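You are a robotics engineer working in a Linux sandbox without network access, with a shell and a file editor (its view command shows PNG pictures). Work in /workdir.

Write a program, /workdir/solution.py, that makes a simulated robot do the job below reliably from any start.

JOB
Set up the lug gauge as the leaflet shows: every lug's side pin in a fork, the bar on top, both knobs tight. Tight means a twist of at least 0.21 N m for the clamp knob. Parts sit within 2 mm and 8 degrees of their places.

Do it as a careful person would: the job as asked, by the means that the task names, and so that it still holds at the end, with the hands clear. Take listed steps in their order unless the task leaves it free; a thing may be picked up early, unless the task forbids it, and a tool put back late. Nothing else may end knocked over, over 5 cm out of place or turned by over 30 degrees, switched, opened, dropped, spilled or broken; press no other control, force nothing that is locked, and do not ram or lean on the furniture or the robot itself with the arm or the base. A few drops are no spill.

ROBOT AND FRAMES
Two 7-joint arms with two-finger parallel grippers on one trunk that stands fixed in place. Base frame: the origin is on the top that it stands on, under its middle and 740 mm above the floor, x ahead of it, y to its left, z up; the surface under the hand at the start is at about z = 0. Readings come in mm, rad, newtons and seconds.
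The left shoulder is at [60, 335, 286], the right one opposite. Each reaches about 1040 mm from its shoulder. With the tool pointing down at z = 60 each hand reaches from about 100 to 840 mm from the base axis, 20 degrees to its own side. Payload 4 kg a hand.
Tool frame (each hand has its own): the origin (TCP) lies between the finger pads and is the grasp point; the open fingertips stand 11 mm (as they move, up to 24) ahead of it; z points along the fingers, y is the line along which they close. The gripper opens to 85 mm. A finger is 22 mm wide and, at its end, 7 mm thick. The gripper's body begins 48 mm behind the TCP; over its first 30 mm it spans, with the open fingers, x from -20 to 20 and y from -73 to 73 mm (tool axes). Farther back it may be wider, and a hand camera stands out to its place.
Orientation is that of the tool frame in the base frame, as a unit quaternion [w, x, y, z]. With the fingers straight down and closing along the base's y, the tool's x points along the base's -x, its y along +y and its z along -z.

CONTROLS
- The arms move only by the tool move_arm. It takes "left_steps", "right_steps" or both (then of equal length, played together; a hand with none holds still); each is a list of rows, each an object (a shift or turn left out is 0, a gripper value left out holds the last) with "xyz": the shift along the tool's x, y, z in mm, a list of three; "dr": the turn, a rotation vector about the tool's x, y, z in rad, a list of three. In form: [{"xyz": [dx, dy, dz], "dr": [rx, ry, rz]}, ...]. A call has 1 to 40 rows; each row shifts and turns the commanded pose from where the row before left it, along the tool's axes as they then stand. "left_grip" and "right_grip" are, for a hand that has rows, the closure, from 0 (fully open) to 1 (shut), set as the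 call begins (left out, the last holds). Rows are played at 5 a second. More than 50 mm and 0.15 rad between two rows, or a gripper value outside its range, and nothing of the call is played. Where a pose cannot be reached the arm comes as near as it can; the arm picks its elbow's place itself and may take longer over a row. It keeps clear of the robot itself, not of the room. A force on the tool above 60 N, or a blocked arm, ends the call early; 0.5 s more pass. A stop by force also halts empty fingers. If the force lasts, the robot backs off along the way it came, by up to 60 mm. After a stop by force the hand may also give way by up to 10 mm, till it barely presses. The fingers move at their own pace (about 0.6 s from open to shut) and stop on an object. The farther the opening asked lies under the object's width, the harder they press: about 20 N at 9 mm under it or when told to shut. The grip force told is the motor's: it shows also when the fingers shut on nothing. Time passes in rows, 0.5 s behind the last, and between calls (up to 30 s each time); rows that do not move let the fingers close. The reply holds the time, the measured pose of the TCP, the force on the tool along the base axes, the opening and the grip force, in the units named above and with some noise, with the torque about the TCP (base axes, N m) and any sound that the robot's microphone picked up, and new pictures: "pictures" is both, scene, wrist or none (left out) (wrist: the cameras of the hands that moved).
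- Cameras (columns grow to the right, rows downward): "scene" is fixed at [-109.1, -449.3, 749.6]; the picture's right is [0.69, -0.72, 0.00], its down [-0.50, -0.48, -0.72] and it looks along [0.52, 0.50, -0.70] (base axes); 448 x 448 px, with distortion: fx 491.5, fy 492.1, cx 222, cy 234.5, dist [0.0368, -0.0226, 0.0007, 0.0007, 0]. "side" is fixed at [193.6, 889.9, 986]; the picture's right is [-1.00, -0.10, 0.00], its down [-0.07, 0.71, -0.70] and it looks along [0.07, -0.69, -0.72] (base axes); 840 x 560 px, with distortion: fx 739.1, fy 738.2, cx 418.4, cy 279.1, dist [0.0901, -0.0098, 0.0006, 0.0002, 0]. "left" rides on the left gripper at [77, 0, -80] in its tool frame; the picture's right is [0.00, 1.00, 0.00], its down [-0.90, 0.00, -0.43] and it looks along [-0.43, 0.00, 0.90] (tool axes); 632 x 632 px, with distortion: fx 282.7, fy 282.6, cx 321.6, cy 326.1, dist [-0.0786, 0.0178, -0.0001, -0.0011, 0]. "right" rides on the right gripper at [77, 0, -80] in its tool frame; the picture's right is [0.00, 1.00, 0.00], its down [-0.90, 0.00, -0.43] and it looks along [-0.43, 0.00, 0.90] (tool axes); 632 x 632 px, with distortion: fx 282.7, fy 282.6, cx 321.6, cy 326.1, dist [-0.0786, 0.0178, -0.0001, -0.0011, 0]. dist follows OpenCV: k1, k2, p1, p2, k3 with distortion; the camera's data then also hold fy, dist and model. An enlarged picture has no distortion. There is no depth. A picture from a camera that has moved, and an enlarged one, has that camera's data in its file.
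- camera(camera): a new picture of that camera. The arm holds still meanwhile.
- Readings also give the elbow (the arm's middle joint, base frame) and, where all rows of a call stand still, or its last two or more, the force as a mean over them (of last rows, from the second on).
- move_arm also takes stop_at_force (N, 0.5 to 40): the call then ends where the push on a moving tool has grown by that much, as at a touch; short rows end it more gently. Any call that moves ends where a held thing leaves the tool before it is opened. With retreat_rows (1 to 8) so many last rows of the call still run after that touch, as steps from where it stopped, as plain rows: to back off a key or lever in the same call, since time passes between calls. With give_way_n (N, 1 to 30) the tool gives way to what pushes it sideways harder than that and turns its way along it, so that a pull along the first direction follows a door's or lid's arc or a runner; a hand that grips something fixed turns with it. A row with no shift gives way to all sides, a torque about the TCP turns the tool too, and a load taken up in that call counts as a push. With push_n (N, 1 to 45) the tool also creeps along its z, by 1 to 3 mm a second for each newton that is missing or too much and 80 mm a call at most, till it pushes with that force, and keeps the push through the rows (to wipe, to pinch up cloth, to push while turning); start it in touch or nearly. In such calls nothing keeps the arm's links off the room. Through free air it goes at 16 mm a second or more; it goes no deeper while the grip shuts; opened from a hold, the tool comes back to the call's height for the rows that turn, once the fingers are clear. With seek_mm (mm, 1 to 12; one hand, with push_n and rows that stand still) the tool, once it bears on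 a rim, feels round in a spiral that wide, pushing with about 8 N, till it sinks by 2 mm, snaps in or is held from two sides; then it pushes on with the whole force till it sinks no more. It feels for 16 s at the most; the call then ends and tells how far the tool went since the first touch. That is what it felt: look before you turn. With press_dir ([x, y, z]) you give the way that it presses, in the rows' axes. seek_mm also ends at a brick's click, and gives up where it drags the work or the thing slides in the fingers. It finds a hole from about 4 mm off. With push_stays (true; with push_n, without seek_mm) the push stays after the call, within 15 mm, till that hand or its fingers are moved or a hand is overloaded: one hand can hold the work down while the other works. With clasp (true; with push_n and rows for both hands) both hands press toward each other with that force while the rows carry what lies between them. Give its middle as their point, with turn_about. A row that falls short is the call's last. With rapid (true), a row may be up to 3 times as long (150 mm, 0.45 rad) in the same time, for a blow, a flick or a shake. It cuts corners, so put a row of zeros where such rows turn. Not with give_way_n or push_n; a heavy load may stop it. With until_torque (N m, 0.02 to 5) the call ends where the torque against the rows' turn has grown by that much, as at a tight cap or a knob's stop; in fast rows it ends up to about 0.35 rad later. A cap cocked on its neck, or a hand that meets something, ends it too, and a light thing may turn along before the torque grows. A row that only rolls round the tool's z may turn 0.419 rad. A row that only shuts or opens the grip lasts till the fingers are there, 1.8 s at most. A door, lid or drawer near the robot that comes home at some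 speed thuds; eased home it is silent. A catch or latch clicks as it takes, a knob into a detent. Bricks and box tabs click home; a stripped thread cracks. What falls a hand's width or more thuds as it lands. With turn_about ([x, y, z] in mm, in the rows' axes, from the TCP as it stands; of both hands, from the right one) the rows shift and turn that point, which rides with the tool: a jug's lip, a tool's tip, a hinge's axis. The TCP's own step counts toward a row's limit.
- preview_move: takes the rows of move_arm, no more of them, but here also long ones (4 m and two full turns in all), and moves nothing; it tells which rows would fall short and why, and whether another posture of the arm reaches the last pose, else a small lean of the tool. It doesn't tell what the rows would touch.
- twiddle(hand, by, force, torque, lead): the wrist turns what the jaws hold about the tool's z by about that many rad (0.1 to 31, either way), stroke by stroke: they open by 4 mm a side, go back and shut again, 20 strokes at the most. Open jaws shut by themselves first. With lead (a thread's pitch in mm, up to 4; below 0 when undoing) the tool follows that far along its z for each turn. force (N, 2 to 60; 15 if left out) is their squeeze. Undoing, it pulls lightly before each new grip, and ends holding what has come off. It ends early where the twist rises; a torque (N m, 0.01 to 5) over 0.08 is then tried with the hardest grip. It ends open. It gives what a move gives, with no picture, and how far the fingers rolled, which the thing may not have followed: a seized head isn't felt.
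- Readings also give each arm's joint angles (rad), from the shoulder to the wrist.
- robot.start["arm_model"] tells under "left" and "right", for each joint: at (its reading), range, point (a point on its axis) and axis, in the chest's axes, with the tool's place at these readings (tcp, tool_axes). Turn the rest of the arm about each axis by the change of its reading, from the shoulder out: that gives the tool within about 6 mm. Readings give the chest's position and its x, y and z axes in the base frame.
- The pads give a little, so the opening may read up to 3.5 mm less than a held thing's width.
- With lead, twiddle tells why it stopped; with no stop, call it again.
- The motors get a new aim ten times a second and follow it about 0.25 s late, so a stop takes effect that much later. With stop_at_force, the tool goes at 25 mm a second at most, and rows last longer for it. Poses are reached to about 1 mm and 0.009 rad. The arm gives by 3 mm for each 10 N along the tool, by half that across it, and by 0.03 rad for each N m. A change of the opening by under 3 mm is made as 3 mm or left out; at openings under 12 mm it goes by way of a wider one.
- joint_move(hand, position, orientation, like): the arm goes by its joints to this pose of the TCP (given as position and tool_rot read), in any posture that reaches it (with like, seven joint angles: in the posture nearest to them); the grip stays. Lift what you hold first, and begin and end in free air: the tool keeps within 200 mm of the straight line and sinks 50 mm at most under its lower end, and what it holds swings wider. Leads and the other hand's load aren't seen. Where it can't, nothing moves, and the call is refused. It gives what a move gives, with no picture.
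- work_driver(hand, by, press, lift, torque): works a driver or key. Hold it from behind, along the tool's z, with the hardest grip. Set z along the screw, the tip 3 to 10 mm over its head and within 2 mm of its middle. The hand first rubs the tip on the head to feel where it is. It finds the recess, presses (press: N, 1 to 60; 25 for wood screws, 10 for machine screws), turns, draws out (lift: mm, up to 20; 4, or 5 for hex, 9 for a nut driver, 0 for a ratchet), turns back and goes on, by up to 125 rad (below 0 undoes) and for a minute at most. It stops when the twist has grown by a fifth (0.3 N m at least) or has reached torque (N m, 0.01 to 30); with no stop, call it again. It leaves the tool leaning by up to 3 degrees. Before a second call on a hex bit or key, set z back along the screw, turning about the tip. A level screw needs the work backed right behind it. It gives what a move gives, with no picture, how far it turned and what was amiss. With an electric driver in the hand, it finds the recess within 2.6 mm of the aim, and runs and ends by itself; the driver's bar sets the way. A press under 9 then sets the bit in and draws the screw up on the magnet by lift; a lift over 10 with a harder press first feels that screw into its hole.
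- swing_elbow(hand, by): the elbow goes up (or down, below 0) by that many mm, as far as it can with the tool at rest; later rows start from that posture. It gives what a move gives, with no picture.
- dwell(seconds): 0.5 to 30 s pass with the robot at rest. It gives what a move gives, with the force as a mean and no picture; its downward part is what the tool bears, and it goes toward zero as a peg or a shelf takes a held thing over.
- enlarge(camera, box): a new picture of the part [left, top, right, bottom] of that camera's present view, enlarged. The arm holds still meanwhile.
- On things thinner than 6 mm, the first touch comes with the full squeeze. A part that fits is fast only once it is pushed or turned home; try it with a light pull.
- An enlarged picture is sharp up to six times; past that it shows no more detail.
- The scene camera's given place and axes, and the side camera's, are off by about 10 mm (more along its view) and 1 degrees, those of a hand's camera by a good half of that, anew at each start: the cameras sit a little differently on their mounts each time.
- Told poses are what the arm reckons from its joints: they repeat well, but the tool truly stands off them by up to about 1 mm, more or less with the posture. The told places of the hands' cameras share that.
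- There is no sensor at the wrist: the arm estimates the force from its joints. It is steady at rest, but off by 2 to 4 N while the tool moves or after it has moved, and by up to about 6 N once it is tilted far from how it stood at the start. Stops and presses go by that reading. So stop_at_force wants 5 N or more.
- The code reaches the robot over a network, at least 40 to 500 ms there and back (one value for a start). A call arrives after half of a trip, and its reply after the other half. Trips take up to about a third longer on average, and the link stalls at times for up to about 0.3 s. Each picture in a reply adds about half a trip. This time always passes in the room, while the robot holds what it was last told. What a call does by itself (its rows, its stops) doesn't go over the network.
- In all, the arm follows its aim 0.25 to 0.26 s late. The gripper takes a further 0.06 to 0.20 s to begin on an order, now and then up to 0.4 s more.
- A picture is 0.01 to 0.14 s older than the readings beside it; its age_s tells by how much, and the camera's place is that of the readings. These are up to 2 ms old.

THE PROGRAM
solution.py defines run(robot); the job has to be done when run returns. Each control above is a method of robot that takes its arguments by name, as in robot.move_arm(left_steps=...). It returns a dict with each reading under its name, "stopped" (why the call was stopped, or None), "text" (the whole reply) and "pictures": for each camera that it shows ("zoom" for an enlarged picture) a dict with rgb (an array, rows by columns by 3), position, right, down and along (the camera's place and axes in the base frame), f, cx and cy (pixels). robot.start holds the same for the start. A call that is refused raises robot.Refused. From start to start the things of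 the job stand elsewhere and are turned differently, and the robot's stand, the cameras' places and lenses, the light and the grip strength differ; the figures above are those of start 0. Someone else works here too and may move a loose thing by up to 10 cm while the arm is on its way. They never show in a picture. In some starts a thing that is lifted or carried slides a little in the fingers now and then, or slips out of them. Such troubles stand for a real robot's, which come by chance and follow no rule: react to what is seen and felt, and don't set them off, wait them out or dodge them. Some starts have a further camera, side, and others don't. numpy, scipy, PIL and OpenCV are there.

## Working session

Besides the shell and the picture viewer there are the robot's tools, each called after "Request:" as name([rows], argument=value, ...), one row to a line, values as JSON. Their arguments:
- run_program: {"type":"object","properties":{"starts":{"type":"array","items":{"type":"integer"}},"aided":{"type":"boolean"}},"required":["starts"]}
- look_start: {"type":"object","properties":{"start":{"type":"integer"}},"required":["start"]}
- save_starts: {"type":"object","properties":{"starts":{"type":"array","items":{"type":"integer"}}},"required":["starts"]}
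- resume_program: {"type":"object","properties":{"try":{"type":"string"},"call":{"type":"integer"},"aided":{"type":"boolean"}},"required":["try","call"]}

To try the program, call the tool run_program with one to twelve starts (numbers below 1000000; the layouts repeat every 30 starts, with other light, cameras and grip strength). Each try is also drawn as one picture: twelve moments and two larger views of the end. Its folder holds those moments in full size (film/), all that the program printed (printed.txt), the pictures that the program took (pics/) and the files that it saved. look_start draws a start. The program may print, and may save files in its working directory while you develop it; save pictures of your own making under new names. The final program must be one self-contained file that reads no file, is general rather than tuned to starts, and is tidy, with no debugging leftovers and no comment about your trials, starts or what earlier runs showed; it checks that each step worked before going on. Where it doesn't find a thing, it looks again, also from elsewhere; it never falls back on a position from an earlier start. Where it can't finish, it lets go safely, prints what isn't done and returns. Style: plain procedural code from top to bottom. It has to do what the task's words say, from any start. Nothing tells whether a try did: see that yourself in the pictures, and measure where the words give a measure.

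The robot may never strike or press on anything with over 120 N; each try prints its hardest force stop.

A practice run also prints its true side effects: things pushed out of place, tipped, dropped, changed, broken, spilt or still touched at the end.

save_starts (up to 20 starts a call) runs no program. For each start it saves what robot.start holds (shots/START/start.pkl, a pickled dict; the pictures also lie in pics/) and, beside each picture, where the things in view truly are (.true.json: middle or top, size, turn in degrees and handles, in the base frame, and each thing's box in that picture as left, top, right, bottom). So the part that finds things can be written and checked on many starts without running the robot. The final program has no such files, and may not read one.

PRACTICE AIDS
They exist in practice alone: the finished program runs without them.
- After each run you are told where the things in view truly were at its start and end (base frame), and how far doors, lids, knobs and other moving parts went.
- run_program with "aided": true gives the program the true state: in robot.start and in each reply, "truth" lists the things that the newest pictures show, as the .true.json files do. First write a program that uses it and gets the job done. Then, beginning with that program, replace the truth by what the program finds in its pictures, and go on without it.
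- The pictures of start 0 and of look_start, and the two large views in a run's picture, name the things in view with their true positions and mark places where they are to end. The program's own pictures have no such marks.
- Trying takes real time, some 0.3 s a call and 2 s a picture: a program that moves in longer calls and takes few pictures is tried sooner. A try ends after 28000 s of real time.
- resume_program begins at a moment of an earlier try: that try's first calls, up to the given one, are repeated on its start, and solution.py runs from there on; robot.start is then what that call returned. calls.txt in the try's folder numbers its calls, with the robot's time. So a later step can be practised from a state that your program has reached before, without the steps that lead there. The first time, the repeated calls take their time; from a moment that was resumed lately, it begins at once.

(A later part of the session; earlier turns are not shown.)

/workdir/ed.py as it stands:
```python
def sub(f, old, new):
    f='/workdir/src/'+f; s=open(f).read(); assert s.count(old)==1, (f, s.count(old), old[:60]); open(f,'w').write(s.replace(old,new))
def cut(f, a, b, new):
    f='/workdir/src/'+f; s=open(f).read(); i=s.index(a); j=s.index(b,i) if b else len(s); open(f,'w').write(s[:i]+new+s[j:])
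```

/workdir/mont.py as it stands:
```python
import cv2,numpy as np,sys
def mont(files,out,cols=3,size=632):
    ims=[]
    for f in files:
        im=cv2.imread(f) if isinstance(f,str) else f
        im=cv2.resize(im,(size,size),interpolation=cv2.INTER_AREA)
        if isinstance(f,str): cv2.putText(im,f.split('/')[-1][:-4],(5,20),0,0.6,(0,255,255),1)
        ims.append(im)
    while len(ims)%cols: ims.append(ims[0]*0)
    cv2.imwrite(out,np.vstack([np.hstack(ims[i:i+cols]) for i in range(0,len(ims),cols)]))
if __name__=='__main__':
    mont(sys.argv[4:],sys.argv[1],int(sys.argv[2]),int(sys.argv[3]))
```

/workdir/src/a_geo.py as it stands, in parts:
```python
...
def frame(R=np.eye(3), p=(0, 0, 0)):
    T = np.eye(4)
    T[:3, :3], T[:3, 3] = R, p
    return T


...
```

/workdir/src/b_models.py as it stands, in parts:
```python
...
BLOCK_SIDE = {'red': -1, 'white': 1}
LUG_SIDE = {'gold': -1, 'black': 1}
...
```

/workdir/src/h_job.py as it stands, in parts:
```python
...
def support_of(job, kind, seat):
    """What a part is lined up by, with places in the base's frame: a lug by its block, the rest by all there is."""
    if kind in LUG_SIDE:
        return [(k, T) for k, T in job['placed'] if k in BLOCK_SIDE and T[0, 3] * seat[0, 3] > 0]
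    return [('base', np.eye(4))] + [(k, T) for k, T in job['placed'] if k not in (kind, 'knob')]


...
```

```bash
cd /workdir && cat src/d_find.py src/e_arm.py
```

```text
# ---------------------------------------------------------------- finding things

def shows(view, point):
    u = pixels(view, put(inv(view['cam']), [point]))[0]
    return (u > 0).all() and (u < view['size']).all()


@lru_cache
def rests(kind):
    """The rotations in which a part can lie on a level surface, the upright one first."""
    model = MODELS[kind]
    cells = grid(*np.linspace(model['corners'].min(0), model['corners'].max(0), 24).T)
    centre, hull, downs = cells[gap_to(model, cells) < 0.01].mean(0), ConvexHull(model['corners']), [np.array([0, 0, -1])]
    for corners, plane in zip(hull.simplices, hull.equations):
        weights = np.linalg.lstsq((model['corners'][corners] - centre).T, plane[:3], rcond=None)[0]
        if weights.min() > -1e-3 and max(np.dot(downs, plane[:3])) < 0.95:
            downs.append(plane[:3])
    return [Rotation.align_vectors([[0, 0, -1]], [down])[0].as_matrix() for down in downs]


def locate(kind, views, centre, reach=12, tilts=(0,), finest=0.15, covers=()):
    """The place of a thing whose middle is near centre, and the share of its edges that show there."""
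    model = MODELS[kind]
    small = model['radius'] < 30
    res = 1.0 if small else 2.0
    if kind == 'knob':
        turns = orientations(15, 30, tilts, 12)
    elif small:
        turns = orientations(15, 360, tilts, 18)
    else:
        turns = orientations(5 if kind in BLOCK_SIDE else 2, 180, tilts, 10)
    guesses = [T for _, T in search(kind, views, centre, reach, res, turns, np.arange(-12, 13, 2 * res),
                                    1 + 2 * len(tilts), (3 * res, 0.3 if small else 0.1))]
    if kind in ('red', 'white', 'base'):
        guesses += [T @ at(yaw=np.pi) for T in guesses]
    spread = [3, 3, 3, 0.3, 0.3, 0.3]
    fits = [fit_pose(kind, views, T, spread, [res, 0.6 * res, max(finest, 0.4)], covers) for T in guesses]
    T = max(fits, key=lambda f: f[1])[0]
    if kind == 'bar':
        # Its outline says little about where it lies lengthwise, and its holes repeat.
        fits = [fit_pose(kind, views, T @ at(x), spread, [1.2, 0.6], covers) for x in range(-72, 73, 4)]
        T = max(fits, key=lambda f: f[1])[0]
    return fit_pose(kind, views, T, spread, [max(finest, s) for s in (0.4, 0.25, 0.15)], covers)


def locate_tumbled(kind, views, centre):
    """Like locate, but by inner edges too, for a part that may lie on any of its sides."""
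    model, guesses = MODELS[kind], []
    shifts = grid(np.arange(-15, 16, 1.5), np.arange(-15, 16, 1.5), np.arange(-10, 11, 2.5))
    for rest in rests(kind):
        for R in orientations(12 if model['radius'] < 30 else 3) @ rest:
            T = frame(R, centre - R @ model['mid'])
            scores = sum(shift_scores(model, v, inv(v['cam']) @ T, shifts @ v['cam'][:3, :3]) for v in views)
            guesses.append((scores.max(), at(*shifts[scores.argmax()]) @ T))
    spread = [3, 3, 3, 0.3, 0.3, 0.3]
    guesses.sort(key=lambda g: -g[0])
    T, _ = max((fit_pose(kind, views, T, spread, [1.2, 0.8, 0.6, 0.4]) for _, T in guesses[:25]), key=lambda f: f[1])
    return fit_pose(kind, views, T, spread, [0.4, 0.25, 0.15])


def lug_colour(views, T):
    """Whether the lug at T is gold or black; their shapes differ only in the side pin's side."""
    P, tones = put(T, np.vstack([grid((-3, 0, 3), (-3, 0, 3), (3, 8)), grid((7, 10, 13), (-3, 0, 3), [1.2])])), []
    for view in views:
        col, row = np.clip(pixels(view, put(inv(view['cam']), P)), 0, view['size'] - 1).astype(int).T
        tones += list(tone_of('gold', view['img'])[row, col])
    return 'gold' if np.median(tones) > 0.55 else 'black'


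def sight(kind, views, areas, doubt):
    """Likely places of a kind of thing, best first; an area is (centre, reach, how many to try, what covers it)."""
    model, found = MODELS[kind], []
    small = model['radius'] < 30
    turns = orientations(360 if kind == 'knob' else 30) if small else orientations(10 if kind in BLOCK_SIDE else 2, 180)
    for centre, reach, count, covers in areas:
        for score, T in search(kind, views, centre, reach, 2 if small else 3, turns, [0], count,
                               (min(0.8 * model['radius'], 25), np.pi), covers, doubt):
            seeing = [v for v in views if shows(v, middle(kind, T))]
            if score > 0.12 and seeing:
                T, share = locate(kind, seeing, middle(kind, T), 8, (0, 15) if kind in BLOCK_SIDE else (0,), 0.5)
                found.append((T, share - doubt(middle(kind, T)[None])[0]))
    found.sort(key=lambda f: -f[1])
    log('  shares', kind, [round(f[1], 2) for f in found[:6]])  # DBG
    places = [T for T, merit in found if merit > 0]
    return [T for k, T in enumerate(places) if all(norm(middle(kind, T) - middle(kind, U)) > 18 for U in places[:k])]


# ---------------------------------------------------------------- arms and their cameras

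HANDS = {'left': 1, 'right': -1}
TRAVEL_Z = 130.0
FULL_WIDTH = 85.2


class Trouble(Exception):
    """A step did not work."""


def other(hand):
    return 'right' if hand == 'left' else 'left'


def upright(x, y, z, way=0.0):
    """The tool pointing down, with its camera toward the bearing way."""
    return at(x, y, z, way) @ np.diag([1.0, -1, -1, 1])


def tool_of(job, hand):
    w, x, y, z = job['now'][hand + '_tool_rot']
    return frame(Rotation.from_quat([x, y, z, w]).as_matrix(), job['now'][hand + '_position'])


def shoulder(hand):
    return np.array([60.0, 335.0 * HANDS[hand], 286.0])


def reach_of(hand, T):
    """The line from the shoulder to the wrist."""
    return T[:3, 3] - 309.5 * T[:3, 2] - shoulder(hand)


def twist_of(hand, T):
    """How far the camera is turned from facing outward, which is about what the last joint has to give."""
    way = bearing(reach_of(hand, T))
    swing = np.cross(T[:3, 2], [0, 0, -1])
    level = turn(swing / (norm(swing) + 1e-9) * np.arccos(np.clip(-T[2, 2], -1, 1)))
    return wrap(bearing(level @ T[:3, 0]) - way)


def strain(hand, T):
    """How awkward this pose of the tool is for the arm; infinite where it is out of reach."""
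    reach, twist, lean = reach_of(hand, T), abs(twist_of(hand, T)), np.pi - tilt_of(T)
    room = norm((put(T, [[77, 0, -80], [20, 0, -200]]) - shoulder(other(hand)))[:, :2], axis=1).min()
    if norm(reach) < 250 or norm(reach[:2]) > 712 or twist > 2.75 or lean > 0.96 or room < 100:
        return np.inf
    stretch = max(0, 275 - norm(reach)) / 25 + max(0, norm(reach) - 620) / 30 + max(0, 160 - room) / 15
    return stretch + 1.5 * max(0, twist - 1.7) + 2 * lean ** 2


def between(A, B):
    """Poses on the straight way from A to B, a row apart, without A."""
    shift, spin = B[:3, 3] - A[:3, 3], rotvec(inv(A) @ B)
    count = int(max(norm(shift) / 46, norm(spin) / 0.14)) + 1
    return [frame(A[:3, :3] @ turn(spin * t), A[:3, 3] + shift * t) for t in np.arange(1, count + 1) / count]


def path(hand, A, B, twist=None):
    """Poses from A on to B that keep off the arm's own foot and within the last joint's range."""
    start = twist_of(hand, A)
    if twist is not None:
        start = twist + wrap(start - twist)
    spin = twist_of(hand, B) - start + wrap(bearing(reach_of(hand, B)) - bearing(reach_of(hand, A)))
    lean = rotvec((turn([0, 0, spin]) @ A[:3, :3]).T @ B[:3, :3])
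    least = min(norm(reach_of(hand, A)[:2]), norm(reach_of(hand, B)[:2]), 260)
    poses = [A]
    for t in np.linspace(0, 1, int(max(norm(B[:3, 3] - A[:3, 3]) / 35, (abs(spin) + norm(lean)) / 0.13)) + 2)[1:]:
        T = frame(turn([0, 0, spin * t]) @ A[:3, :3] @ turn(lean * t), A[:3, 3] + t * (B[:3, 3] - A[:3, 3]))
        out = reach_of(hand, T)[:2]
        T[:2, 3] += out * max(0, least / norm(out) - 1)
        poses += between(poses[-1], T)
    return poses[1:]


def route(job, hand, stops):
    """Poses from the hand's present aim through the stops."""
    poses = [job['aim'][hand]]
    twist = -HANDS[hand] * job['now'][hand + '_joint angles'][6]
    for B in stops:
        poses += path(hand, poses[-1], B, twist if len(poses) == 1 else None)
    return poses


def overhead(A, B):
    """The stops on the way from A to B over everything on the table."""
    return [at(z=TRAVEL_Z - T[2, 3]) @ T for T in (A, B) if T[2, 3] < TRAVEL_Z - 8] + [B]


def rows_of(poses):
    return [{'xyz': D[:3, 3].tolist(), 'dr': rotvec(D).tolist()} for D in (inv(a) @ b for a, b in zip(poses, poses[1:]))]


def reachable(job, hand, stops):
    poses = route(job, hand, stops)
    rows = rows_of([poses[k] for k in np.unique(np.linspace(0, len(poses) - 1, 40).round().astype(int))])
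    reply = job['robot'].preview_move(**{hand + '_steps': rows})
    if 'every row is in reach' not in reply['text']: log('preview', reply['text'][:600])  # DBG
    return 'every row is in reach' in reply['text']


def play(job, paths, width=None, **options):
    """Moves the hands through their poses, with the fingers going to width; tells why it stopped, if it did."""
    rows = {hand: rows_of(poses) for hand, poses in paths.items()}
    count = max(map(len, rows.values())) + 1
    if width is not None:
        options.update({hand + '_grip': float(np.clip(1 - width / FULL_WIDTH, 0, 1)) for hand in paths})
    for k in range(0, count, 40):
        steps = {hand + '_steps': (r + [{}] * count)[k:min(count, k + 40)] for hand, r in rows.items()}
        job['now'] = job['robot'].move_arm(**steps, **options)
        if job['now']['stopped']:
            log('STOP', job['now']['stopped'], job['now']['time_s'])  # DBG
            break
    for hand, poses in paths.items():
        lost = job['now']['stopped'] or not is_near(poses[-1], tool_of(job, hand), 6, 0.06)
        job['aim'][hand] = tool_of(job, hand) if lost else poses[-1]
    return job['now']['stopped']


def move(job, hand, stops, width=None):
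    """Through the stops in free air. The readings, which scatter round the commanded pose, then correct the aim."""
    stopped = play(job, {hand: route(job, hand, stops)}, width)
    T, off = tool_of(job, hand), inv(stops[-1]) @ tool_of(job, hand)
    if stopped or not is_near(stops[-1], T, 6, 0.06):
        log('MISS', ypr(stops[-1]), off[:3, 3], rotvec(off), job['now'][hand + '_joint angles'], job['now']['text'][-500:])  # DBG
        raise Trouble(stopped or 'the arm fell short of its aim')
    nearer = stops[-1] @ step_of(np.r_[0.3 * off[:3, 3], 0.2 * rotvec(off)])
    job['aim'][hand] = nearer if is_near(stops[-1], T, 2.5, 0.02) else T


def travel(job, hand, goal, width=None):
    move(job, hand, overhead(job['aim'][hand], goal), width)


def settle(job, hand, goal):
    """Goes to a goal close by, and again while the tool stands too far beside it."""
    for _ in range(4):
        move(job, hand, [goal])
        off = inv(goal) @ tool_of(job, hand)
        log('  settle', off[:3, 3], (rotvec(off) * 1000).round())  # DBG
        if norm(off[:2, 3]) < 0.65 and abs(rotvec(off)[2]) < 0.005:
            break


def press_on(job, hand, goal, force=10):
    """Straight on to the goal or till a touch, and eases off there; returns how far (mm) the tool lacked."""
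    way = goal[:3, 3] - job['aim'][hand][:3, 3]
    way /= norm(way)
    stopped = play(job, {hand: route(job, hand, [goal])}, stop_at_force=force)
    lack = (goal[:3, 3] - tool_of(job, hand)[:3, 3]) @ way
    e = inv(goal) @ tool_of(job, hand)  # DBG
    log('  press', e[:3, 3], (rotvec(e) * 1000).round(), job['now'][hand + '_wrist_force'])  # DBG
    if not stopped and lack > 1.5:
        play(job, {hand: [goal, at(*(0.5 - lack) * way) @ goal]})
    return lack


def feel_in(job, hand, goal, force):
    """Presses down and feels round for the way in; returns how far (mm) the tool then stands above the goal."""
    down = -job['aim'][hand][2, :3]
    job['now'] = job['robot'].move_arm(**{hand + '_steps': [{}] * 3}, push_n=force, seek_mm=3, press_dir=down.tolist())
    job['aim'][hand] = tool_of(job, hand)
    e = inv(goal) @ tool_of(job, hand)  # DBG
    log('  feel', e[:3, 3], (rotvec(e) * 1000).round(), job['now'][hand + '_wrist_force'], job['now']['stopped'], [l for l in job['now']['text'].split('\n') if not l.startswith(('left_', 'right_', 'chest'))])  # DBG
    return (tool_of(job, hand) - goal)[2, 3]


def fingers(job, hand, width):
    play(job, {hand: [job['aim'][hand]] * 3}, width)


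def raise_elbow(job, hand):
    if abs(job['now'][hand + '_joint angles'][2]) > 0.4:
        job['now'] = job['robot'].swing_elbow(hand=hand, by=200)


def parking(hand):
    return upright(360, 600 * HANDS[hand], 260)


def take_turn(job, hand):
    """Makes room for this hand to work."""
    idle = other(hand)
    if norm((tool_of(job, idle) - parking(idle))[:3, 3]) > 20:
        travel(job, idle, parking(idle))
    job['hand'] = hand
    raise_elbow(job, hand)


def told_place(pic):
    return frame(np.c_[pic['right'], pic['down'], pic['along']], pic['position'])


def view_of(job, hand, pic):
    told = told_place(pic)
    return make_view(pic, told @ job['skew'][hand], told @ inv(job['mount'][hand]), job['now'][hand + '_width'])


def enlarged(job, hand, box):
    return view_of(job, hand, job['robot'].enlarge(camera=hand, box=[int(b) for b in box])['pictures']['zoom'])


def picture(job, hand, point, radius):
    """An enlarged view of what lies within radius (mm) of the point."""
    lens = job['lens'][hand]
    C = put(inv(tool_of(job, hand) @ job['mount'][hand] @ job['skew'][hand]), point)
    r2 = (C[0] ** 2 + C[1] ** 2) / C[2] ** 2
    u = C[:2] / C[2] * (1 + lens['dist'][0] * r2 + lens['dist'][1] * r2 ** 2) * lens['f'] + [lens['cx'], lens['cy']]
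    size = lens['rgb'].shape[0]
    half = int(np.clip(radius * lens['f'] / C[2], size / 12 + 1, size / 2 - 1))
    u = np.clip(u, half, size - half).astype(int)
    return enlarged(job, hand, [u[0] - half, u[1] - half, u[0] + half, u[1] + half])


def look_twice(job, centre, radius):
    """Close views from two sides of what lies within radius (mm) of centre; none if no hand gets there."""
    options = []
    for hand in HANDS:
        spot = upright(*centre[:2], 170 if radius > 120 else TRAVEL_Z, bearing(centre - shoulder(hand)))
        for x, y in grid(range(-90, 91, 30), (0, 40, -40)):
            stops = [spot @ at(x - 27, y + 55 * side) for side in (-1, 1)]
            cost = max(strain(hand, T) for T in stops) + np.hypot(x, y) / 25 + 0.7 * (hand != job['hand'])
            options += [(cost, hand, stops)] * int(cost < np.inf)
    for _, hand, stops in sorted(options, key=lambda option: option[0])[:10]:
        take_turn(job, hand)
        if reachable(job, hand, overhead(job['aim'][hand], stops[0]) + stops[1:]):
            views = []
            for T in stops:
                travel(job, hand, T, FULL_WIDTH)
                views.append(picture(job, hand, centre, radius))
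            return views
    return []
```

```bash
cd /workdir && cat src/f_survey.py src/g_plan.py src/z_dev.py; cat t18.py; cat x1.py
```

```text
# ---------------------------------------------------------------- calibration and survey

def straighten(pic):
    """The picture without lens distortion."""
    def matrix(fy):
        return np.array([[pic['f'], 0, pic['cx']], [0, fy, pic['cy']], [0, 0, 1]])
    rgb = cv2.undistort(pic['rgb'], matrix(pic.get('fy', pic['f'])), np.array(pic['dist']), None, matrix(pic['f']))
    return dict(pic, rgb=rgb)


def pad_terms(views, first):
    """Terms that lay the finger pads on the views; x[first:first + 6] moves the camera on its mount."""
    return [(PADS[side], v, lambda x, T=inv(v['cam']) @ v['tool'] @ at(0, side * v['width'] / 2, tip_z(v['width'])):
             inv(step_of(x[first:first + 6])) @ T, ()) for v in views for side in PADS]


def skew_camera(job, hand, x, views):
    job['skew'][hand] = job['skew'][hand] @ step_of(x)
    for view in views:
        view['cam'] = view['cam'] @ step_of(x)


def calibrate_on_fingers(job):
    """Finds how each hand's camera truly sits, from its own fingers open and nearly shut."""
    views = {hand: [view_of(job, hand, straighten(job['lens'][hand]))] for hand in HANDS}
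    play(job, {hand: [job['aim'][hand]] * 4 for hand in HANDS}, 21)
    shifts = grid(np.arange(-18, 19), np.arange(-18, 19), np.arange(-32, 33, 2))
    spread = [8, 8, 12, 0.012, 0.012, 0.012]
    for hand in HANDS:
        views[hand].append(picture(job, hand, put(tool_of(job, hand), [0, 0, 5]), 32))
        terms = pad_terms(views[hand], 0)
        scores = sum(shift_scores(pad, view, pose(np.zeros(6)), -shifts) for pad, view, pose, _ in terms)
        fits = []
        for _ in range(6):
            best = shifts[scores.argmax()]
            scores[norm(shifts - best, axis=1) < 2.5] = -1
            fits.append(fit(terms, np.r_[best, 0, 0, 0], spread, [0.7, 0.4, 0.25]))
        x, share = fit(terms, max(fits, key=lambda f: f[1])[0], spread, [0.2, 0.12, 0.12])
        log('fingers', hand, x[:3], np.degrees(x[3:]), share)  # DBG
        skew_camera(job, hand, x, views[hand])
    return views


def calibrate_on_board(job, finger_views, views):
    """Refines the cameras' places together with the board and the base, which lie level."""
    terms = []
    for k, hand in enumerate(HANDS):
        terms += pad_terms(finger_views[hand], 6 * k)
        for view in views[hand]:
            for j, kind in ((12, 'board'), (15, 'base')):
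                def pose(x, k=k, j=j, cam=view['cam'], T=job[kind]):
                    return inv(cam @ step_of(x[6 * k:6 * k + 6])) @ T @ at(x[j], x[j + 1], x[18], x[j + 2])
                covers = [(MODELS['base'], job['base'], 0.0)] if kind == 'board' else []
                terms.append((MODELS[kind], view, pose, view['covers'] + covers))
    spread = 2 * [3, 3, 3, 0.02, 0.02, 0.02] + 2 * [5, 5, 0.05] + [3]
    x, share = fit(terms, np.zeros(19), spread, [1.5, 1, 0.6, 0.4, 0.25, 0.15, 0.15])
    log('board cal', x, share)  # DBG
    for k, hand in enumerate(HANDS):
        skew_camera(job, hand, x[6 * k:6 * k + 6], views[hand])
    for j, kind in ((12, 'board'), (15, 'base')):
        job[kind] = job[kind] @ at(x[j], x[j + 1], x[18], x[j + 2])


def overview(job, round_):
    """Views of the whole table from both hands; each round looks from other places."""
    x, y = [(310, 0), (270, 50), (370, -50), (230, -30)][round_ % 4]
    views = {hand: [] for hand in HANDS}
    for hand in HANDS:
        if tool_of(job, hand)[2, 3] < 250:
            play(job, {hand: route(job, hand, [at(z=200 - tool_of(job, hand)[2, 3]) @ tool_of(job, hand)])})
        raise_elbow(job, hand)
    for station in (500, 290, 80):
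        goals = {'left': upright(x, y + station, 320), 'right': upright(x, y + station - 420, 320)}
        play(job, {hand: route(job, hand, [goals[hand]]) for hand in HANDS}, FULL_WIDTH)
        for hand in HANDS:
            size = job['lens'][hand]['rgb'].shape[0]
            views[hand].append(enlarged(job, hand, [size / 6, 0, size * 5 / 6, size * 2 / 3]))
    return views


def level_guesses(kind, views, centre, z):
    """Rough places for the board or the base, lying level with its origin at the height z."""
    found = search(kind, views, centre, 330, 4, orientations(3, 180), [0], 2, (20, np.pi))
    return [at(*T[:2, 3], z, bearing(T[:, 0]) + flip) for flip in (0, np.pi) for _, T in found]


def fit_level(kind, views, guesses, sigmas, parts=()):
    """The best level place for the board or the base; parts on it are fitted along."""
    fits = []
    for T in guesses:
        shift, share = fit_group([(kind, T)] + [(k, T @ seat) for k, seat in parts], views, T,
                                 [5, 5, 1.5, 1e-4, 1e-4, 0.1], sigmas)
        fits.append((shift @ T, share))
    T, share = max(fits, key=lambda f: f[1])
    log(kind, ypr(T), [round(f[1], 2) for f in fits])  # DBG
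    if share < 0.26:
        raise Trouble(f'the {kind} was not found')
    return T


def study_base(job):
    """Fixes the base's place by a close look, and also the way it faces as long as it is bare."""
    views = look_twice(job, job['base'][:3, 3], 165)
    guesses = [job['base'] @ at(x, y) for x, y in grid((-2.5, 2.5), (-3, 0, 3))]
    T = fit_level('base', views, guesses, [2, 1.3, 0.8, 0.5], job['placed'])
    job['base'] = fit_level('base', views, [T] if job['placed'] else [T, T @ at(yaw=np.pi)], [0.5, 0.3, 0.2], job['placed'])
    dbg('base', views, [('base', job['base'])])  # DBG


def on_base(job):
    """The base and the parts that have been set, as (kind, place)."""
    return [('base', job['base'])] + [(kind, job['base'] @ seat) for kind, seat in job['placed']]


def in_seats(job, kind, P):
    """Which of the points lie where a part of this kind has been set."""
    return np.any([norm((P - middle(k, T))[:, :2], axis=1) < 9 * (k == kind) for k, T in on_base(job)], axis=0)


def doubt(job, kind, P):
    """What speaks against a loose part at each point: far off the board, on the leaflet, in the robot or the base."""
    Q = put(inv(job['board']), P) * [1, 1, 0]
    barred = (norm(P[:, :2], axis=1) < 100) | ((np.abs(Q[:, 0]) < 300) & (Q[:, 1] > 165)) | in_seats(job, kind, P)
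    barred |= (np.abs(put(inv(job['base']), P) - [0, 0, -16]) < [144, 35, 16]).all(1)
    return barred + 0.002 * np.maximum(0, gap_to(BOARD_SLAB, Q) - 60)


def survey(job):
    """Looks over the table for the board, the base and the parts that are still to be set."""
    by_hand = overview(job, job['surveys'])
    job['surveys'] += 1
    views, coarse = by_hand['left'] + by_hand['right'], [3, 2, 1.2, 0.7]
    if job['finger_views']:
        job['board'] = fit_level('board', views, level_guesses('board', views, (320, 50, 10 + MODELS['board']['mid'][2]), 10), coarse)
    x, y, level = job['board'][:3, 3]
    guesses = level_guesses('base', views, (x, y, level + 32), level + 16)
    if job['placed']:
        guesses = [T for T in [job['base']] + guesses if T[:, 0] @ job['base'][:, 0] > 0]
    job['base'] = fit_level('base', views, guesses, coarse, job['placed'])
    if job['finger_views']:
        calibrate_on_board(job, job['finger_views'], by_hand)
        job['finger_views'] = None
    study_base(job)
    for kind in dict(steps_left(job)):
        count, z = {'red': (2, 8), 'white': (4, 8), 'bar': (3, 14)}.get(kind, (14, 7))
        covers = [(BOARD_PADS, job['board'], 0.0), (MODELS['base'], job['base'], 0.0)] if kind == 'white' else []
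        areas = [((x, y, level + z), 520, count, covers)]
        if job['surveys'] > 1:
            areas.append((put(job['base'], [0, 0, 14]), 165, count // 2, ()))
        job['loose'][kind] = sight(kind, views, areas, lambda P: doubt(job, kind, P))
        log('survey', kind, [middle(kind, T).round().astype(int).tolist() for T in job['loose'][kind][:5]])  # DBG


# ---------------------------------------------------------------- choosing a grasp

def hold(axis, centre, width, spare, depths, slides, cost=0.0):
    """Two faces to grip: the fingers close along axis, open by spare, and reach past centre by a depth."""
    return {'axis': np.array(axis, float), 'centre': np.array(centre, float), 'width': width,
            'open': width + spare, 'depths': depths, 'slides': slides, 'cost': cost}


LUG_HOLDS = [hold((1, 0, 0), (0, 0, 8), 10, 7, (3.3, 2.2, 5, 0.5), (0, 2.5, -2.5, 5, -5, 8, -8)),
             hold((0, 1, 0), (14, 0, 1.2), 11, 7, (4, 2, 6), (0, 3, -3, 6, -6), 6.0)]
BLOCK_HOLDS = [hold((0, 1, 0), (0, 0, 6), 49, spare, (3.5, 1), (0, 10, -10, 20, -20, 30, -30), cost)
               for spare, cost in ((12, 0.0), (6, 1.5))]
HOLDS = {'gold': LUG_HOLDS, 'black': LUG_HOLDS, 'red': BLOCK_HOLDS, 'white': BLOCK_HOLDS,
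         'bar': [hold((0, 1, 0), (0, 0, 5), 18, spare, (3, 1), (0, 12, -12), cost) for spare, cost in ((10, 0.0), (6, 1.5))],
         'knob': [hold((np.cos(a), np.sin(a), 0), (0, 0, 10), 28.8, 10, (4, 2), (0,))
                  for a in np.radians(np.arange(15, 180, 30))]}
PITCHES = np.radians([0, 7, -7] + [k * a for a in range(15, 181, 15) for k in (1, -1)])
ROLLS = np.radians([0, 6, -6, 12, -12])
# The table, and the room that the leaflet may take behind the board, in the board's frame.
SURROUNDS = make_body([box(-900, 900, -600, 600, -60, -10),
                       np.array([[x, y, z] for x in (-310, 310) for y, z in ((150, -10), (345, 265), (400, -10))])])


@lru_cache
def gripper(width):
    above = [box(-20, 20, -45, 45, -78, -48), lathe(0, 0, [(45, -78), (45, -200)], 8), box(45, 100, -24, 24, -120, -62)]
    return make_model(finger_solids(width) + above, spacing=3)


def clearance(width, T, obstacles):
    """The least gap (mm, up to 5) between the gripper at T and the obstacles (body, place)."""
    hand, least = gripper(width), 5.0
    points = put(T, hand['P'])
    for body, place in obstacles:
        P = put(inv(place), points)
        P = P[((P > body['corners'].min(0) - 5) & (P < body['corners'].max(0) + 5)).all(1)]
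        if len(P):
            least = min(least, gap_to(body, P).min(), gap_to(hand, put(inv(T) @ place, body['corners'])).min())
    return least


def obstacles_of(job, taken):
    """All that stands about, as (body, place), but for the one part of the kind that is being taken."""
    loose = [(kind, T) for kind, found in job['loose'].items() for T in found[:max(0, missing(job, kind) - (kind == taken))]]
    return [(SURROUNDS, job['board']), (MODELS['board'], job['board'])] + [(MODELS[k], T) for k, T in on_base(job) + loose]


def free_places(job, kind, R):
    """Roomy places on the bare board for a part that rests turned by R, at any yaw, where both hands reach well."""
    model, board = MODELS[kind], job['board']
    centre, eye = board[:3, 3], put(board, [0, 0, 1e5])
    bare = shadow(BOARD_SLAB, board, eye, centre, 250, 2)
    for body, place in [(BOARD_PADS, board)] + obstacles_of(job, kind)[2:]:
        bare *= 1 - shadow(body, place, eye, centre, 250, 2)
    room = 2 * cv2.distanceTransform(bare.astype(np.uint8), cv2.DIST_L2, 3)
    rest = frame(R, -R @ model['mid'])
    spots = put(board, grid(range(-285, 286, 15), range(-120, 121, 10), [-put(rest, model['corners'])[:, 2].min()]))
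    places = []
    for yaw in bearing(board[:, 0]) + np.arange(12) * np.pi / 6:
        outline = put(at(yaw=yaw) @ rest, model['P'][::3])
        u = ((spots[:, None] + outline - centre)[..., :2] / 2 + 250).astype(int)
        gaps = np.minimum(room[u[..., 1], u[..., 0]].min(1), min(40, 900 / model['radius'] + 8))
        merits = gaps - 0.03 * norm(spots[:, :2] - [340, 0], axis=1)
        places += [(merits[k], at(*spots[k], yaw) @ rest) for k in np.argsort(-merits)[:2] if gaps[k] > 5]
    return [place for merit, place in places if merit > max(m for m, _ in places) - 6]


def grasps(kind, T):
    """Ways to grip a part that lies at T. The pads undo a roll as they shut, so 'shut' may differ from 'come'."""
    for way in HOLDS[kind]:
        for y in (way['axis'], -way['axis']):
            level = frame(np.c_[np.cross(y, [0, 0, -1]), y, [0, 0, -1]], way['centre'])
            for pitch, roll in grid(PITCHES, ROLLS):
                shut = level @ step_of([0, 0, 0, 0, pitch, 0])
                come = shut @ step_of([0, 0, 0, roll, 0, 0])
                if (T @ come)[2, 2] > -0.57:
                    continue
                for depth in way['depths']:
                    for slide in way['slides']:
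                        back = at(slide, 0, depth - tip_z(way['width']))
                        cost = way['cost'] + 4 * min(abs(pitch), 0.5) + 22 * abs(roll) + 0.1 * abs(slide)
                        cost += 1.2 * (way['depths'][0] - depth if depth <= way['depths'][0] else 0.5)
                        yield {'way': way, 'come': come @ back, 'shut': shut @ back, 'pitch': pitch, 'cost': cost}


def pick_options(job, kind, T):
    """(cost, hand, grasp) for each grasp of the part at T that a hand can take, the cheapest first."""
    options = [(grasp['cost'] + strain(hand, T @ grasp['come']) + 0.7 * (hand != job['hand']), hand, grasp)
               for grasp in grasps(kind, T) for hand in HANDS]
    return sorted((option for option in options if option[0] < np.inf), key=lambda option: option[0])


def crowding(job, width, tool, obstacles):
    """The cost of having the open fingers close to things; it grows with each setback."""
    gap = clearance(width, tool, obstacles)
    return np.inf if gap < 0.7 else 1.5 * (1 + job['wary']) * max(0, min(2.2 + job['wary'], 5) - gap)


def plan_carry(job, kind, T, options, goals):
    """The best hand and grasp to take a part from T to one of the goals, or None."""
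    obstacles, plans = obstacles_of(job, kind), []
    for cost, hand, grasp in options:
        if len(plans) > 5 and cost > sorted(p['cost'] for p in plans)[5]:
            break
        width = grasp['way']['open']
        if 'crowding' not in grasp:
            grasp['crowding'] = crowding(job, width, T @ grasp['come'], obstacles + [(MODELS[kind], T)])
        if grasp['crowding'] < np.inf:
            ease, k = min((strain(hand, goal @ grasp['shut']), k) for k, goal in enumerate(goals))
            if ease < np.inf:
                cost += ease + grasp['crowding'] + crowding(job, width, goals[k] @ grasp['shut'], obstacles)
                plans += [dict(grasp, cost=cost, hand=hand, goal=goals[k])] * int(cost < np.inf)
    for plan in sorted(plans, key=lambda p: p['cost'])[:12]:
        hand, pick, drop = plan['hand'], T @ plan['come'], plan['goal'] @ plan['shut']
        take_turn(job, hand)
        if reachable(job, hand, overhead(tool_of(job, hand), pick) + overhead(pick, drop)):
            log('plan', hand, round(plan['cost'], 1), 'pitch', round(np.degrees(plan['pitch'])), 'tcp', plan['come'][:3, 3], 'open', plan['way']['open'],  # DBG
                'twist', round(twist_of(hand, pick), 2), round(twist_of(hand, drop), 2), 'span', norm(reach_of(hand, pick)).round())  # DBG
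            return plan
    return None


def plan_aside(job, kind, T, options):
    """A carry that sets the part down where and how it is easier to take again, or None."""
    tips = [turn(np.multiply(axis, a)) for a in (0.45, -0.45, 0.62, -0.62) for axis in ((1, 0, 0), (0, 1, 0))]
    sides = {'knob': [turn([np.pi / 2, 0, 0]) @ turn([0, 0, a]) for a in np.radians(np.arange(15, 360, 30))],
             **{lug: [turn([0, -np.pi / 2, 0]), turn([side * np.pi / 2, 0, 0])] for lug, side in LUG_SIDE.items()}}
    for R in [np.eye(3)] + tips + (sides.get(kind, []) if tilt_of(T) > 1.8 else []):
        goals = free_places(job, kind, R)
        plan = plan_carry(job, kind, T, options, goals) if goals else None
        if plan:
            return plan
    return None


import pickle, time, traceback
cv2.setNumThreads(1)
np.set_printoptions(precision=2, suppress=True, linewidth=200)
DEV = {'calls': 0, 'n': 0, 'ims': []}
def log(*a):
    with open('log.txt', 'a') as f: print(*a, file=f)
def ypr(T): return np.r_[T[:3, 3], np.degrees(bearing(T[:, 0])), np.degrees(tilt_of(T))].round(1)
def dbg(name, views, things):
    for v in views:
        im = v['rgb'][..., ::-1].copy()
        for kind, T in things:
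            T = inv(v['cam']) @ T; m = MODELS[kind]; i = seen_edges(m, v, T, v['covers'])
            for u in pixels(v, put(T, m['P'][i])): cv2.circle(im, tuple((u * 16).round().astype(int)), 12, (0, 255, 0), -1, cv2.LINE_AA, 4)
        DEV['n'] += 1
        cv2.imwrite(f"d{DEV['n']:03d}_{name}_{things[0][0]}.jpg", im)
        pickle.dump({'png': cv2.imencode('.png', v['rgb'])[1], 'f': v['f'], 'cx': v['c'][0], 'cy': v['c'][1], 'cam': v['cam'], 'tool': v['tool'], 'width': v['width'], 'things': things},
                    open(f"d{DEV['n']:03d}_{name}_{things[0][0]}.pkl", 'wb'))
def mark(job, name, **more):
    log('mark', name, DEV['calls'], 'd', DEV['n'])
    pickle.dump(({k: v for k, v in job.items() if k != 'robot'}, more), open(f"mark{DEV['calls']}.pkl", 'wb'))
class Counting:
    def __init__(self, robot): self._r = robot
    def __getattr__(self, k):
        a = getattr(self._r, k)
        if k in ('start', 'Refused'): return a
        def call(**kw):
            DEV['calls'] += 1
            return a(**kw)
        return call
_run = run
def run(robot):
    t = time.time()
    try:
        if RESUME:
            job, more = pickle.load(open(RESUME, 'rb')); job['robot'] = Counting(robot); DEV['calls'] = int(RESUME.split('mark')[-1][:-4])
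            (globals().get('experiment') or (lambda job: persist(job, True)))(job, **more)
        else:
            _run(Counting(robot))
    except SystemExit:
        pass
    except Exception:
        log(traceback.format_exc()); print(traceback.format_exc()[-300:])
    log('END', DEV['calls'], 'calls', round(time.time() - t), 's real', round(time.process_time()), 's cpu')
exec(open('/workdir/dev.py').read())
v,th=loadv('runs/019_start29/d093_hover_knob.pkl'); kind,K=th[0]; base=th[1][1]; placed=[(k,inv(base)@T) for k,T in th[2:]]
seat=at(np.sign((inv(base)@K)[0,3])*STUD_X,STUD_Y,33.2); cov=[(MODELS[kind],K,1.0)]
print(ypr(base),ypr(K),v['cam'][:3,3])
ims=[]
for z in (24,25,26,27,28,29,30):
    best=[]
    for x,y in grid((-4,-2,0,2),(-2,0,2)):
        T=at(x,y,z-base[2,3])@base
        things=[('base',T)]+[(k,T@U) for k,U in placed]
        sh,q=fit_group(things,[v],at(*(T@seat)[:3,3]),[2,2,0.001,0.002,0.002,0.02],[1.2,0.7,0.4,0.25,0.15],cov)
        best.append((q,sh@T))
    q,T=max(best,key=lambda b:b[0]); print(z,round(q,2),(T@seat-base@seat)[:3,3],ypr(T))
    if z in (26,29):
        im=v['rgb'][...,::-1].copy(); im=cv2.resize(im,None,fx=2,fy=2,interpolation=cv2.INTER_CUBIC)
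        things=[('base',T)]+[(k,T@U) for k,U in placed]
        for k,U in things:
            C=inv(v['cam'])@U; m=MODELS[k]; i=seen_edges(m,v,C,v['covers']+cov+[(MODELS[a],b,0.0) for a,b in things if b is not U])
            for u in (pixels(v,put(C,m['P'][i]))+.5)*2-.5: cv2.circle(im,tuple((u*16).round().astype(int)),16,(0,255,0),-1,cv2.LINE_AA,4)
        ims.append(im[:800,400:])
cv2.imwrite('/tmp/m1.png',np.hstack(ims))
def experiment(job):
    for _ in range(NSTEP):
        kind, seat = steps_left(job)[0]
        log('=====', kind, job['now']['time_s'])
        if kind == 'bar': review_lugs(job)
        set_part(job, kind, seat)
NSTEP = 1
```

View /tmp/m1.png

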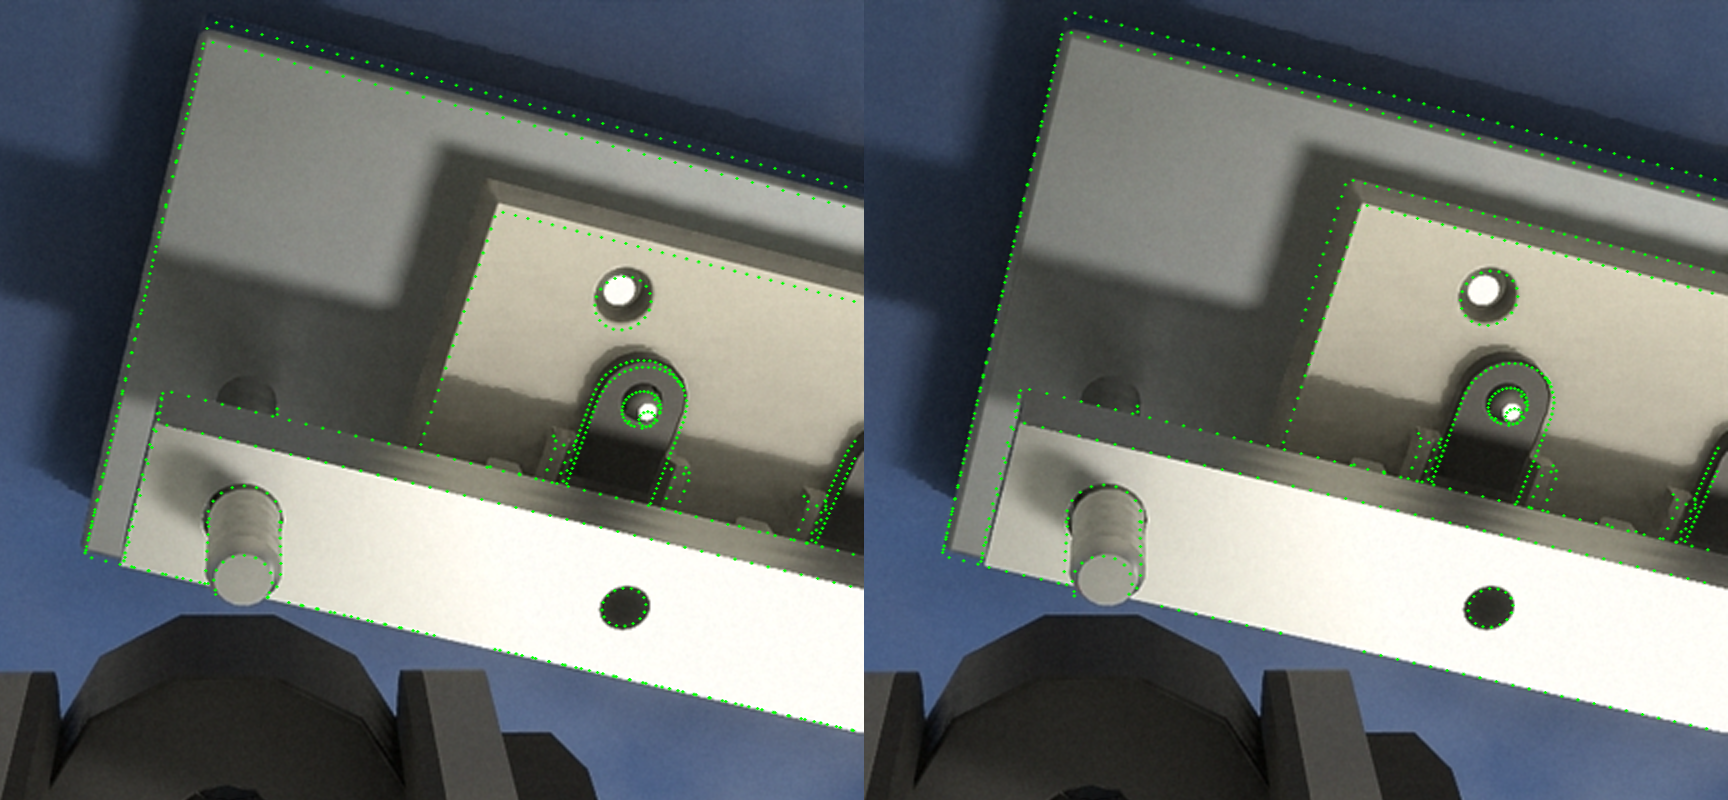

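```bash
cd /workdir && cat t17.py; cat dev.py; ls runs/019_start29/*hover_knob*.pkl runs/019_start1/*hover_knob*.pkl runs/019_start21/*hover_knob*.pkl | head -60
```

```text
# support fit on stored hover pictures: old result vs. new multi-guess result from a shifted start
exec(open('/workdir/dev.py').read())
def log(*a): pass
def one(f):
    v,th=loadv(f); kind,K=th[0]
    if kind!='knob': return
    base=th[1][1]; job={'placed':[(k,inv(base)@T) for k,T in th[2:]]}
    seat=at(np.sign((inv(base)@K)[0,3])*STUD_X,STUD_Y,33.2); t0=time.time()
    b0=at(1.5,-1.5,26.2-base[2,3])@base
    b,q=base_place(job,kind,seat,v,b0,[(MODELS[kind],K,1.0)])
    return f[5:],(b@seat-base@seat)[:3,3].round(2),round(b[2,3],2),round(q,2),round(time.time()-t0,1)
with Pool(2) as P:
    for o in P.imap(one,sorted(glob.glob('runs/019_start2[19]/d0*hover_knob.pkl')+glob.glob('runs/019_start1/d0*hover_knob.pkl'))): print(*o)
import os
os.environ['OMP_NUM_THREADS']=os.environ['OPENBLAS_NUM_THREADS']='1'
import glob,pickle,time,sys
for _f in sorted(glob.glob('/workdir/src/[a-y]_*.py')): exec(compile(open(_f).read(),_f,'exec'))
cv2.setNumThreads(1)
from mont import mont
from multiprocessing import Pool
np.set_printoptions(precision=2,suppress=True,linewidth=200)
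def load(s):
    d=pickle.load(open(f'/workdir/data/{s}.pkl','rb'))
    for p in d['views']: p.update(make_view(p,p['cam'],p['tool'],p['width']))
    d['survey']=[v for v in d['views'] if v['tag']=='survey']
    return d
def draw(v,items,scale=1,crop=None):
    im=cv2.resize(v['rgb'][...,::-1],None,fx=scale,fy=scale,interpolation=cv2.INTER_CUBIC).copy()
    for model,T in items:
        T=inv(v['cam'])@T; i=seen_edges(model,v,T,v['covers'])
        for u in (pixels(v,put(T,model['P'][i]))+.5)*scale-.5: cv2.circle(im,tuple((u*16).round().astype(int)),10,(0,255,0),-1,cv2.LINE_AA,4)
    return im
def ypr(T): return np.r_[T[:3,3],np.degrees(bearing(T[:,0])),np.degrees(tilt_of(T))].round(1)
NAME={'board':'gauge kit board','base':'gauge base','bar':'gauge bar','red':'nest block','white':'nest block','gold':'plated lug','black':'plated lug','knob':'clamp knob'}
def loadv(f):
    p=pickle.load(open(f,'rb')); p['rgb']=cv2.imdecode(p['png'],1)
    return make_view(p,p['cam'],p['tool'],p['width']),p['things']
import json
def first_survey(run):
    m=sorted(glob.glob(f'/workdir/runs/{run}/mark*.pkl'),key=lambda f:int(f.split('mark')[-1][:-4]))[0]
    job=pickle.load(open(m,'rb'))[0]; views=[]
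    for k,f in enumerate(sorted(glob.glob(f'/workdir/runs/{run}/pics/*_zoom.png'))[2:8]):
        p=json.load(open(f[:-3]+'json')); p['rgb']=cv2.imread(f)[...,::-1].copy(); h=('left','right')[k%2]; told=told_place(p)
        views.append(make_view(p,told@job['skew'][h],told@inv(job['mount'][h]),85.2))
    return job,views
runs/019_start1/d070_hover_knob.pkl
runs/019_start1/d071_hover_knob.pkl
runs/019_start1/d076_hover_knob.pkl
runs/019_start1/d077_hover_knob.pkl
runs/019_start1/d078_hover_knob.pkl
runs/019_start1/d079_hover_knob.pkl
runs/019_start1/d080_hover_knob.pkl
runs/019_start1/d081_hover_knob.pkl
runs/019_start1/d087_hover_knob.pkl
runs/019_start1/d088_hover_knob.pkl
runs/019_start1/d089_hover_knob.pkl
runs/019_start1/d090_hover_knob.pkl
runs/019_start21/d087_hover_knob.pkl
runs/019_start21/d088_hover_knob.pkl
runs/019_start21/d093_hover_knob.pkl
runs/019_start21/d094_hover_knob.pkl
runs/019_start21/d095_hover_knob.pkl
runs/019_start21/d096_hover_knob.pkl
runs/019_start21/d097_hover_knob.pkl
runs/019_start21/d098_hover_knob.pkl
runs/019_start21/d104_hover_knob.pkl
runs/019_start21/d105_hover_knob.pkl
runs/019_start29/d087_hover_knob.pkl
runs/019_start29/d088_hover_knob.pkl
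runs/019_start29/d093_hover_knob.pkl
runs/019_start29/d094_hover_knob.pkl
runs/019_start29/d095_hover_knob.pkl
runs/019_start29/d096_hover_knob.pkl
runs/019_start29/d097_hover_knob.pkl
runs/019_start29/d098_hover_knob.pkl
runs/019_start29/d104_hover_knob.pkl
runs/019_start29/d105_hover_knob.pkl
runs/019_start29/d106_hover_knob.pkl
runs/019_start29/d107_hover_knob.pkl
runs/019_start29/d108_hover_knob.pkl
runs/019_start29/d109_hover_knob.pkl
runs/019_start29/d115_hover_knob.pkl
runs/019_start29/d116_hover_knob.pkl
runs/019_start29/d117_hover_knob.pkl
runs/019_start29/d118_hover_knob.pkl
runs/019_start29/d119_hover_knob.pkl
runs/019_start29/d120_hover_knob.pkl
runs/019_start29/d126_hover_knob.pkl
runs/019_start29/d127_hover_knob.pkl
runs/019_start29/d128_hover_knob.pkl
runs/019_start29/d129_hover_knob.pkl
runs/019_start29/d130_hover_knob.pkl
runs/019_start29/d131_hover_knob.pkl
runs/019_start29/d137_hover_knob.pkl
runs/019_start29/d138_hover_knob.pkl
runs/019_start29/d139_hover_knob.pkl
runs/019_start29/d140_hover_knob.pkl
runs/019_start29/d141_hover_knob.pkl
runs/019_start29/d142_hover_knob.pkl
runs/019_start29/d148_hover_knob.pkl
runs/019_start29/d149_hover_knob.pkl
runs/019_start29/d150_hover_knob.pkl
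runs/019_start29/d151_hover_knob.pkl
runs/019_start29/d152_hover_knob.pkl
runs/019_start29/d153_hover_knob.pkl
```

```bash
cd /workdir && python - <<'E'
from ed import *
sub('h_job.py','''    """What a part is lined up by, with places in the base's frame: a lug by its block, the rest by all there is."""
    if kind in LUG_SIDE:
        return [(k, T) for k, T in job['placed'] if k in BLOCK_SIDE and T[0, 3] * seat[0, 3] > 0]
    return [('base', np.eye(4))] + [(k, T) for k, T in job['placed'] if k not in (kind, 'knob')]
''','''    """What a part is lined up by, with places in the base's frame."""
    if kind in LUG_SIDE:
        return [(k, T) for k, T in job['placed'] if k in BLOCK_SIDE and T[0, 3] * seat[0, 3] > 0]
    return [('base', np.eye(4))] + [(k, T) for k, T in job['placed'] if (k == 'bar' if kind == 'knob' else k != kind)]
''')
E
python t17.py 2>&1 | head -50; grep -n "mark\|=====" runs/019_start29/log.txt | tail -20
```

```text
019_start1/d070_hover_knob.pkl [ 0.14 -0.26  0.39] 25.71 0.5 0.1
019_start1/d071_hover_knob.pkl [ 0.09 -0.01  0.25] 24.85 0.44 0.1
019_start1/d076_hover_knob.pkl [ 0.08 -0.24  0.92] 25.83 0.52 0.1
019_start1/d077_hover_knob.pkl [ 0.11 -0.35  0.79] 25.82 0.52 0.1
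019_start1/d078_hover_knob.pkl [ 0.09 -0.22  0.84] 25.84 0.52 0.1
019_start1/d079_hover_knob.pkl [ 0.11 -0.35  0.77] 26.02 0.52 0.1
019_start1/d080_hover_knob.pkl [ 0.08 -0.21  0.85] 25.82 0.51 0.1
019_start1/d081_hover_knob.pkl [ 0.11 -0.34  0.82] 25.89 0.52 0.1
019_start1/d087_hover_knob.pkl [ 0.04  1.04 -0.57] 26.12 0.51 0.1
019_start1/d088_hover_knob.pkl [-0.09  1.05 -0.14] 26.19 0.48 0.1
019_start1/d089_hover_knob.pkl [-0.04 -0.02  0.21] 25.83 0.52 0.1
019_start1/d090_hover_knob.pkl [-0.14 -0.28  1.52] 25.61 0.48 0.1
019_start21/d087_hover_knob.pkl [-0.06 -0.05 -0.09] 27.11 0.53 0.1
019_start21/d088_hover_knob.pkl [-0.14 -0.06 -0.22] 26.83 0.54 0.1
019_start21/d093_hover_knob.pkl [0.04 0.6  0.68] 26.61 0.51 0.1
019_start21/d094_hover_knob.pkl [0.08 0.06 0.73] 26.38 0.55 0.1
019_start21/d095_hover_knob.pkl [0.01 0.66 0.61] 26.47 0.5 0.1
019_start21/d096_hover_knob.pkl [ 0.02 -0.12  0.47] 26.52 0.55 0.1
019_start21/d097_hover_knob.pkl [0.09 0.54 0.84] 26.51 0.5 0.1
019_start21/d098_hover_knob.pkl [0.04 0.28 0.65] 26.62 0.51 0.1
019_start29/d087_hover_knob.pkl [0.11 0.1  0.25] 26.97 0.63 0.1
019_start29/d088_hover_knob.pkl [0.25 0.25 0.64] 26.69 0.65 0.0
019_start29/d093_hover_knob.pkl [-0.97 -0.82 -2.03] 27.42 0.6 0.1
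019_start29/d094_hover_knob.pkl [-0.63  0.01 -1.33] 27.51 0.59 0.1
019_start29/d095_hover_knob.pkl [-0.95 -0.86 -2.02] 27.28 0.6 0.1
019_start29/d096_hover_knob.pkl [-0.64  0.01 -1.39] 27.37 0.6 0.1
019_start29/d097_hover_knob.pkl [-1.   -0.91 -2.1 ] 27.46 0.56 0.1
019_start29/d098_hover_knob.pkl [-0.76 -0.01 -1.62] 27.33 0.59 0.1
132:mark step 195 d 48
133:===== black 326.8
145:mark step 216 d 54
146:===== bar 358.7
188:mark step 277 d 71
189:===== bar 436.4
208:mark step 306 d 83
209:===== knob 478.0
221:mark step 327 d 89
222:===== knob 505.5
253:mark step 379 d 100
254:===== knob 583.1
287:mark step 433 d 111
288:===== knob 660.0
324:mark step 491 d 122
325:===== knob 743.3
356:mark step 545 d 133
357:===== knob 822.6
389:mark step 596 d 144
390:===== knob 897.6
```

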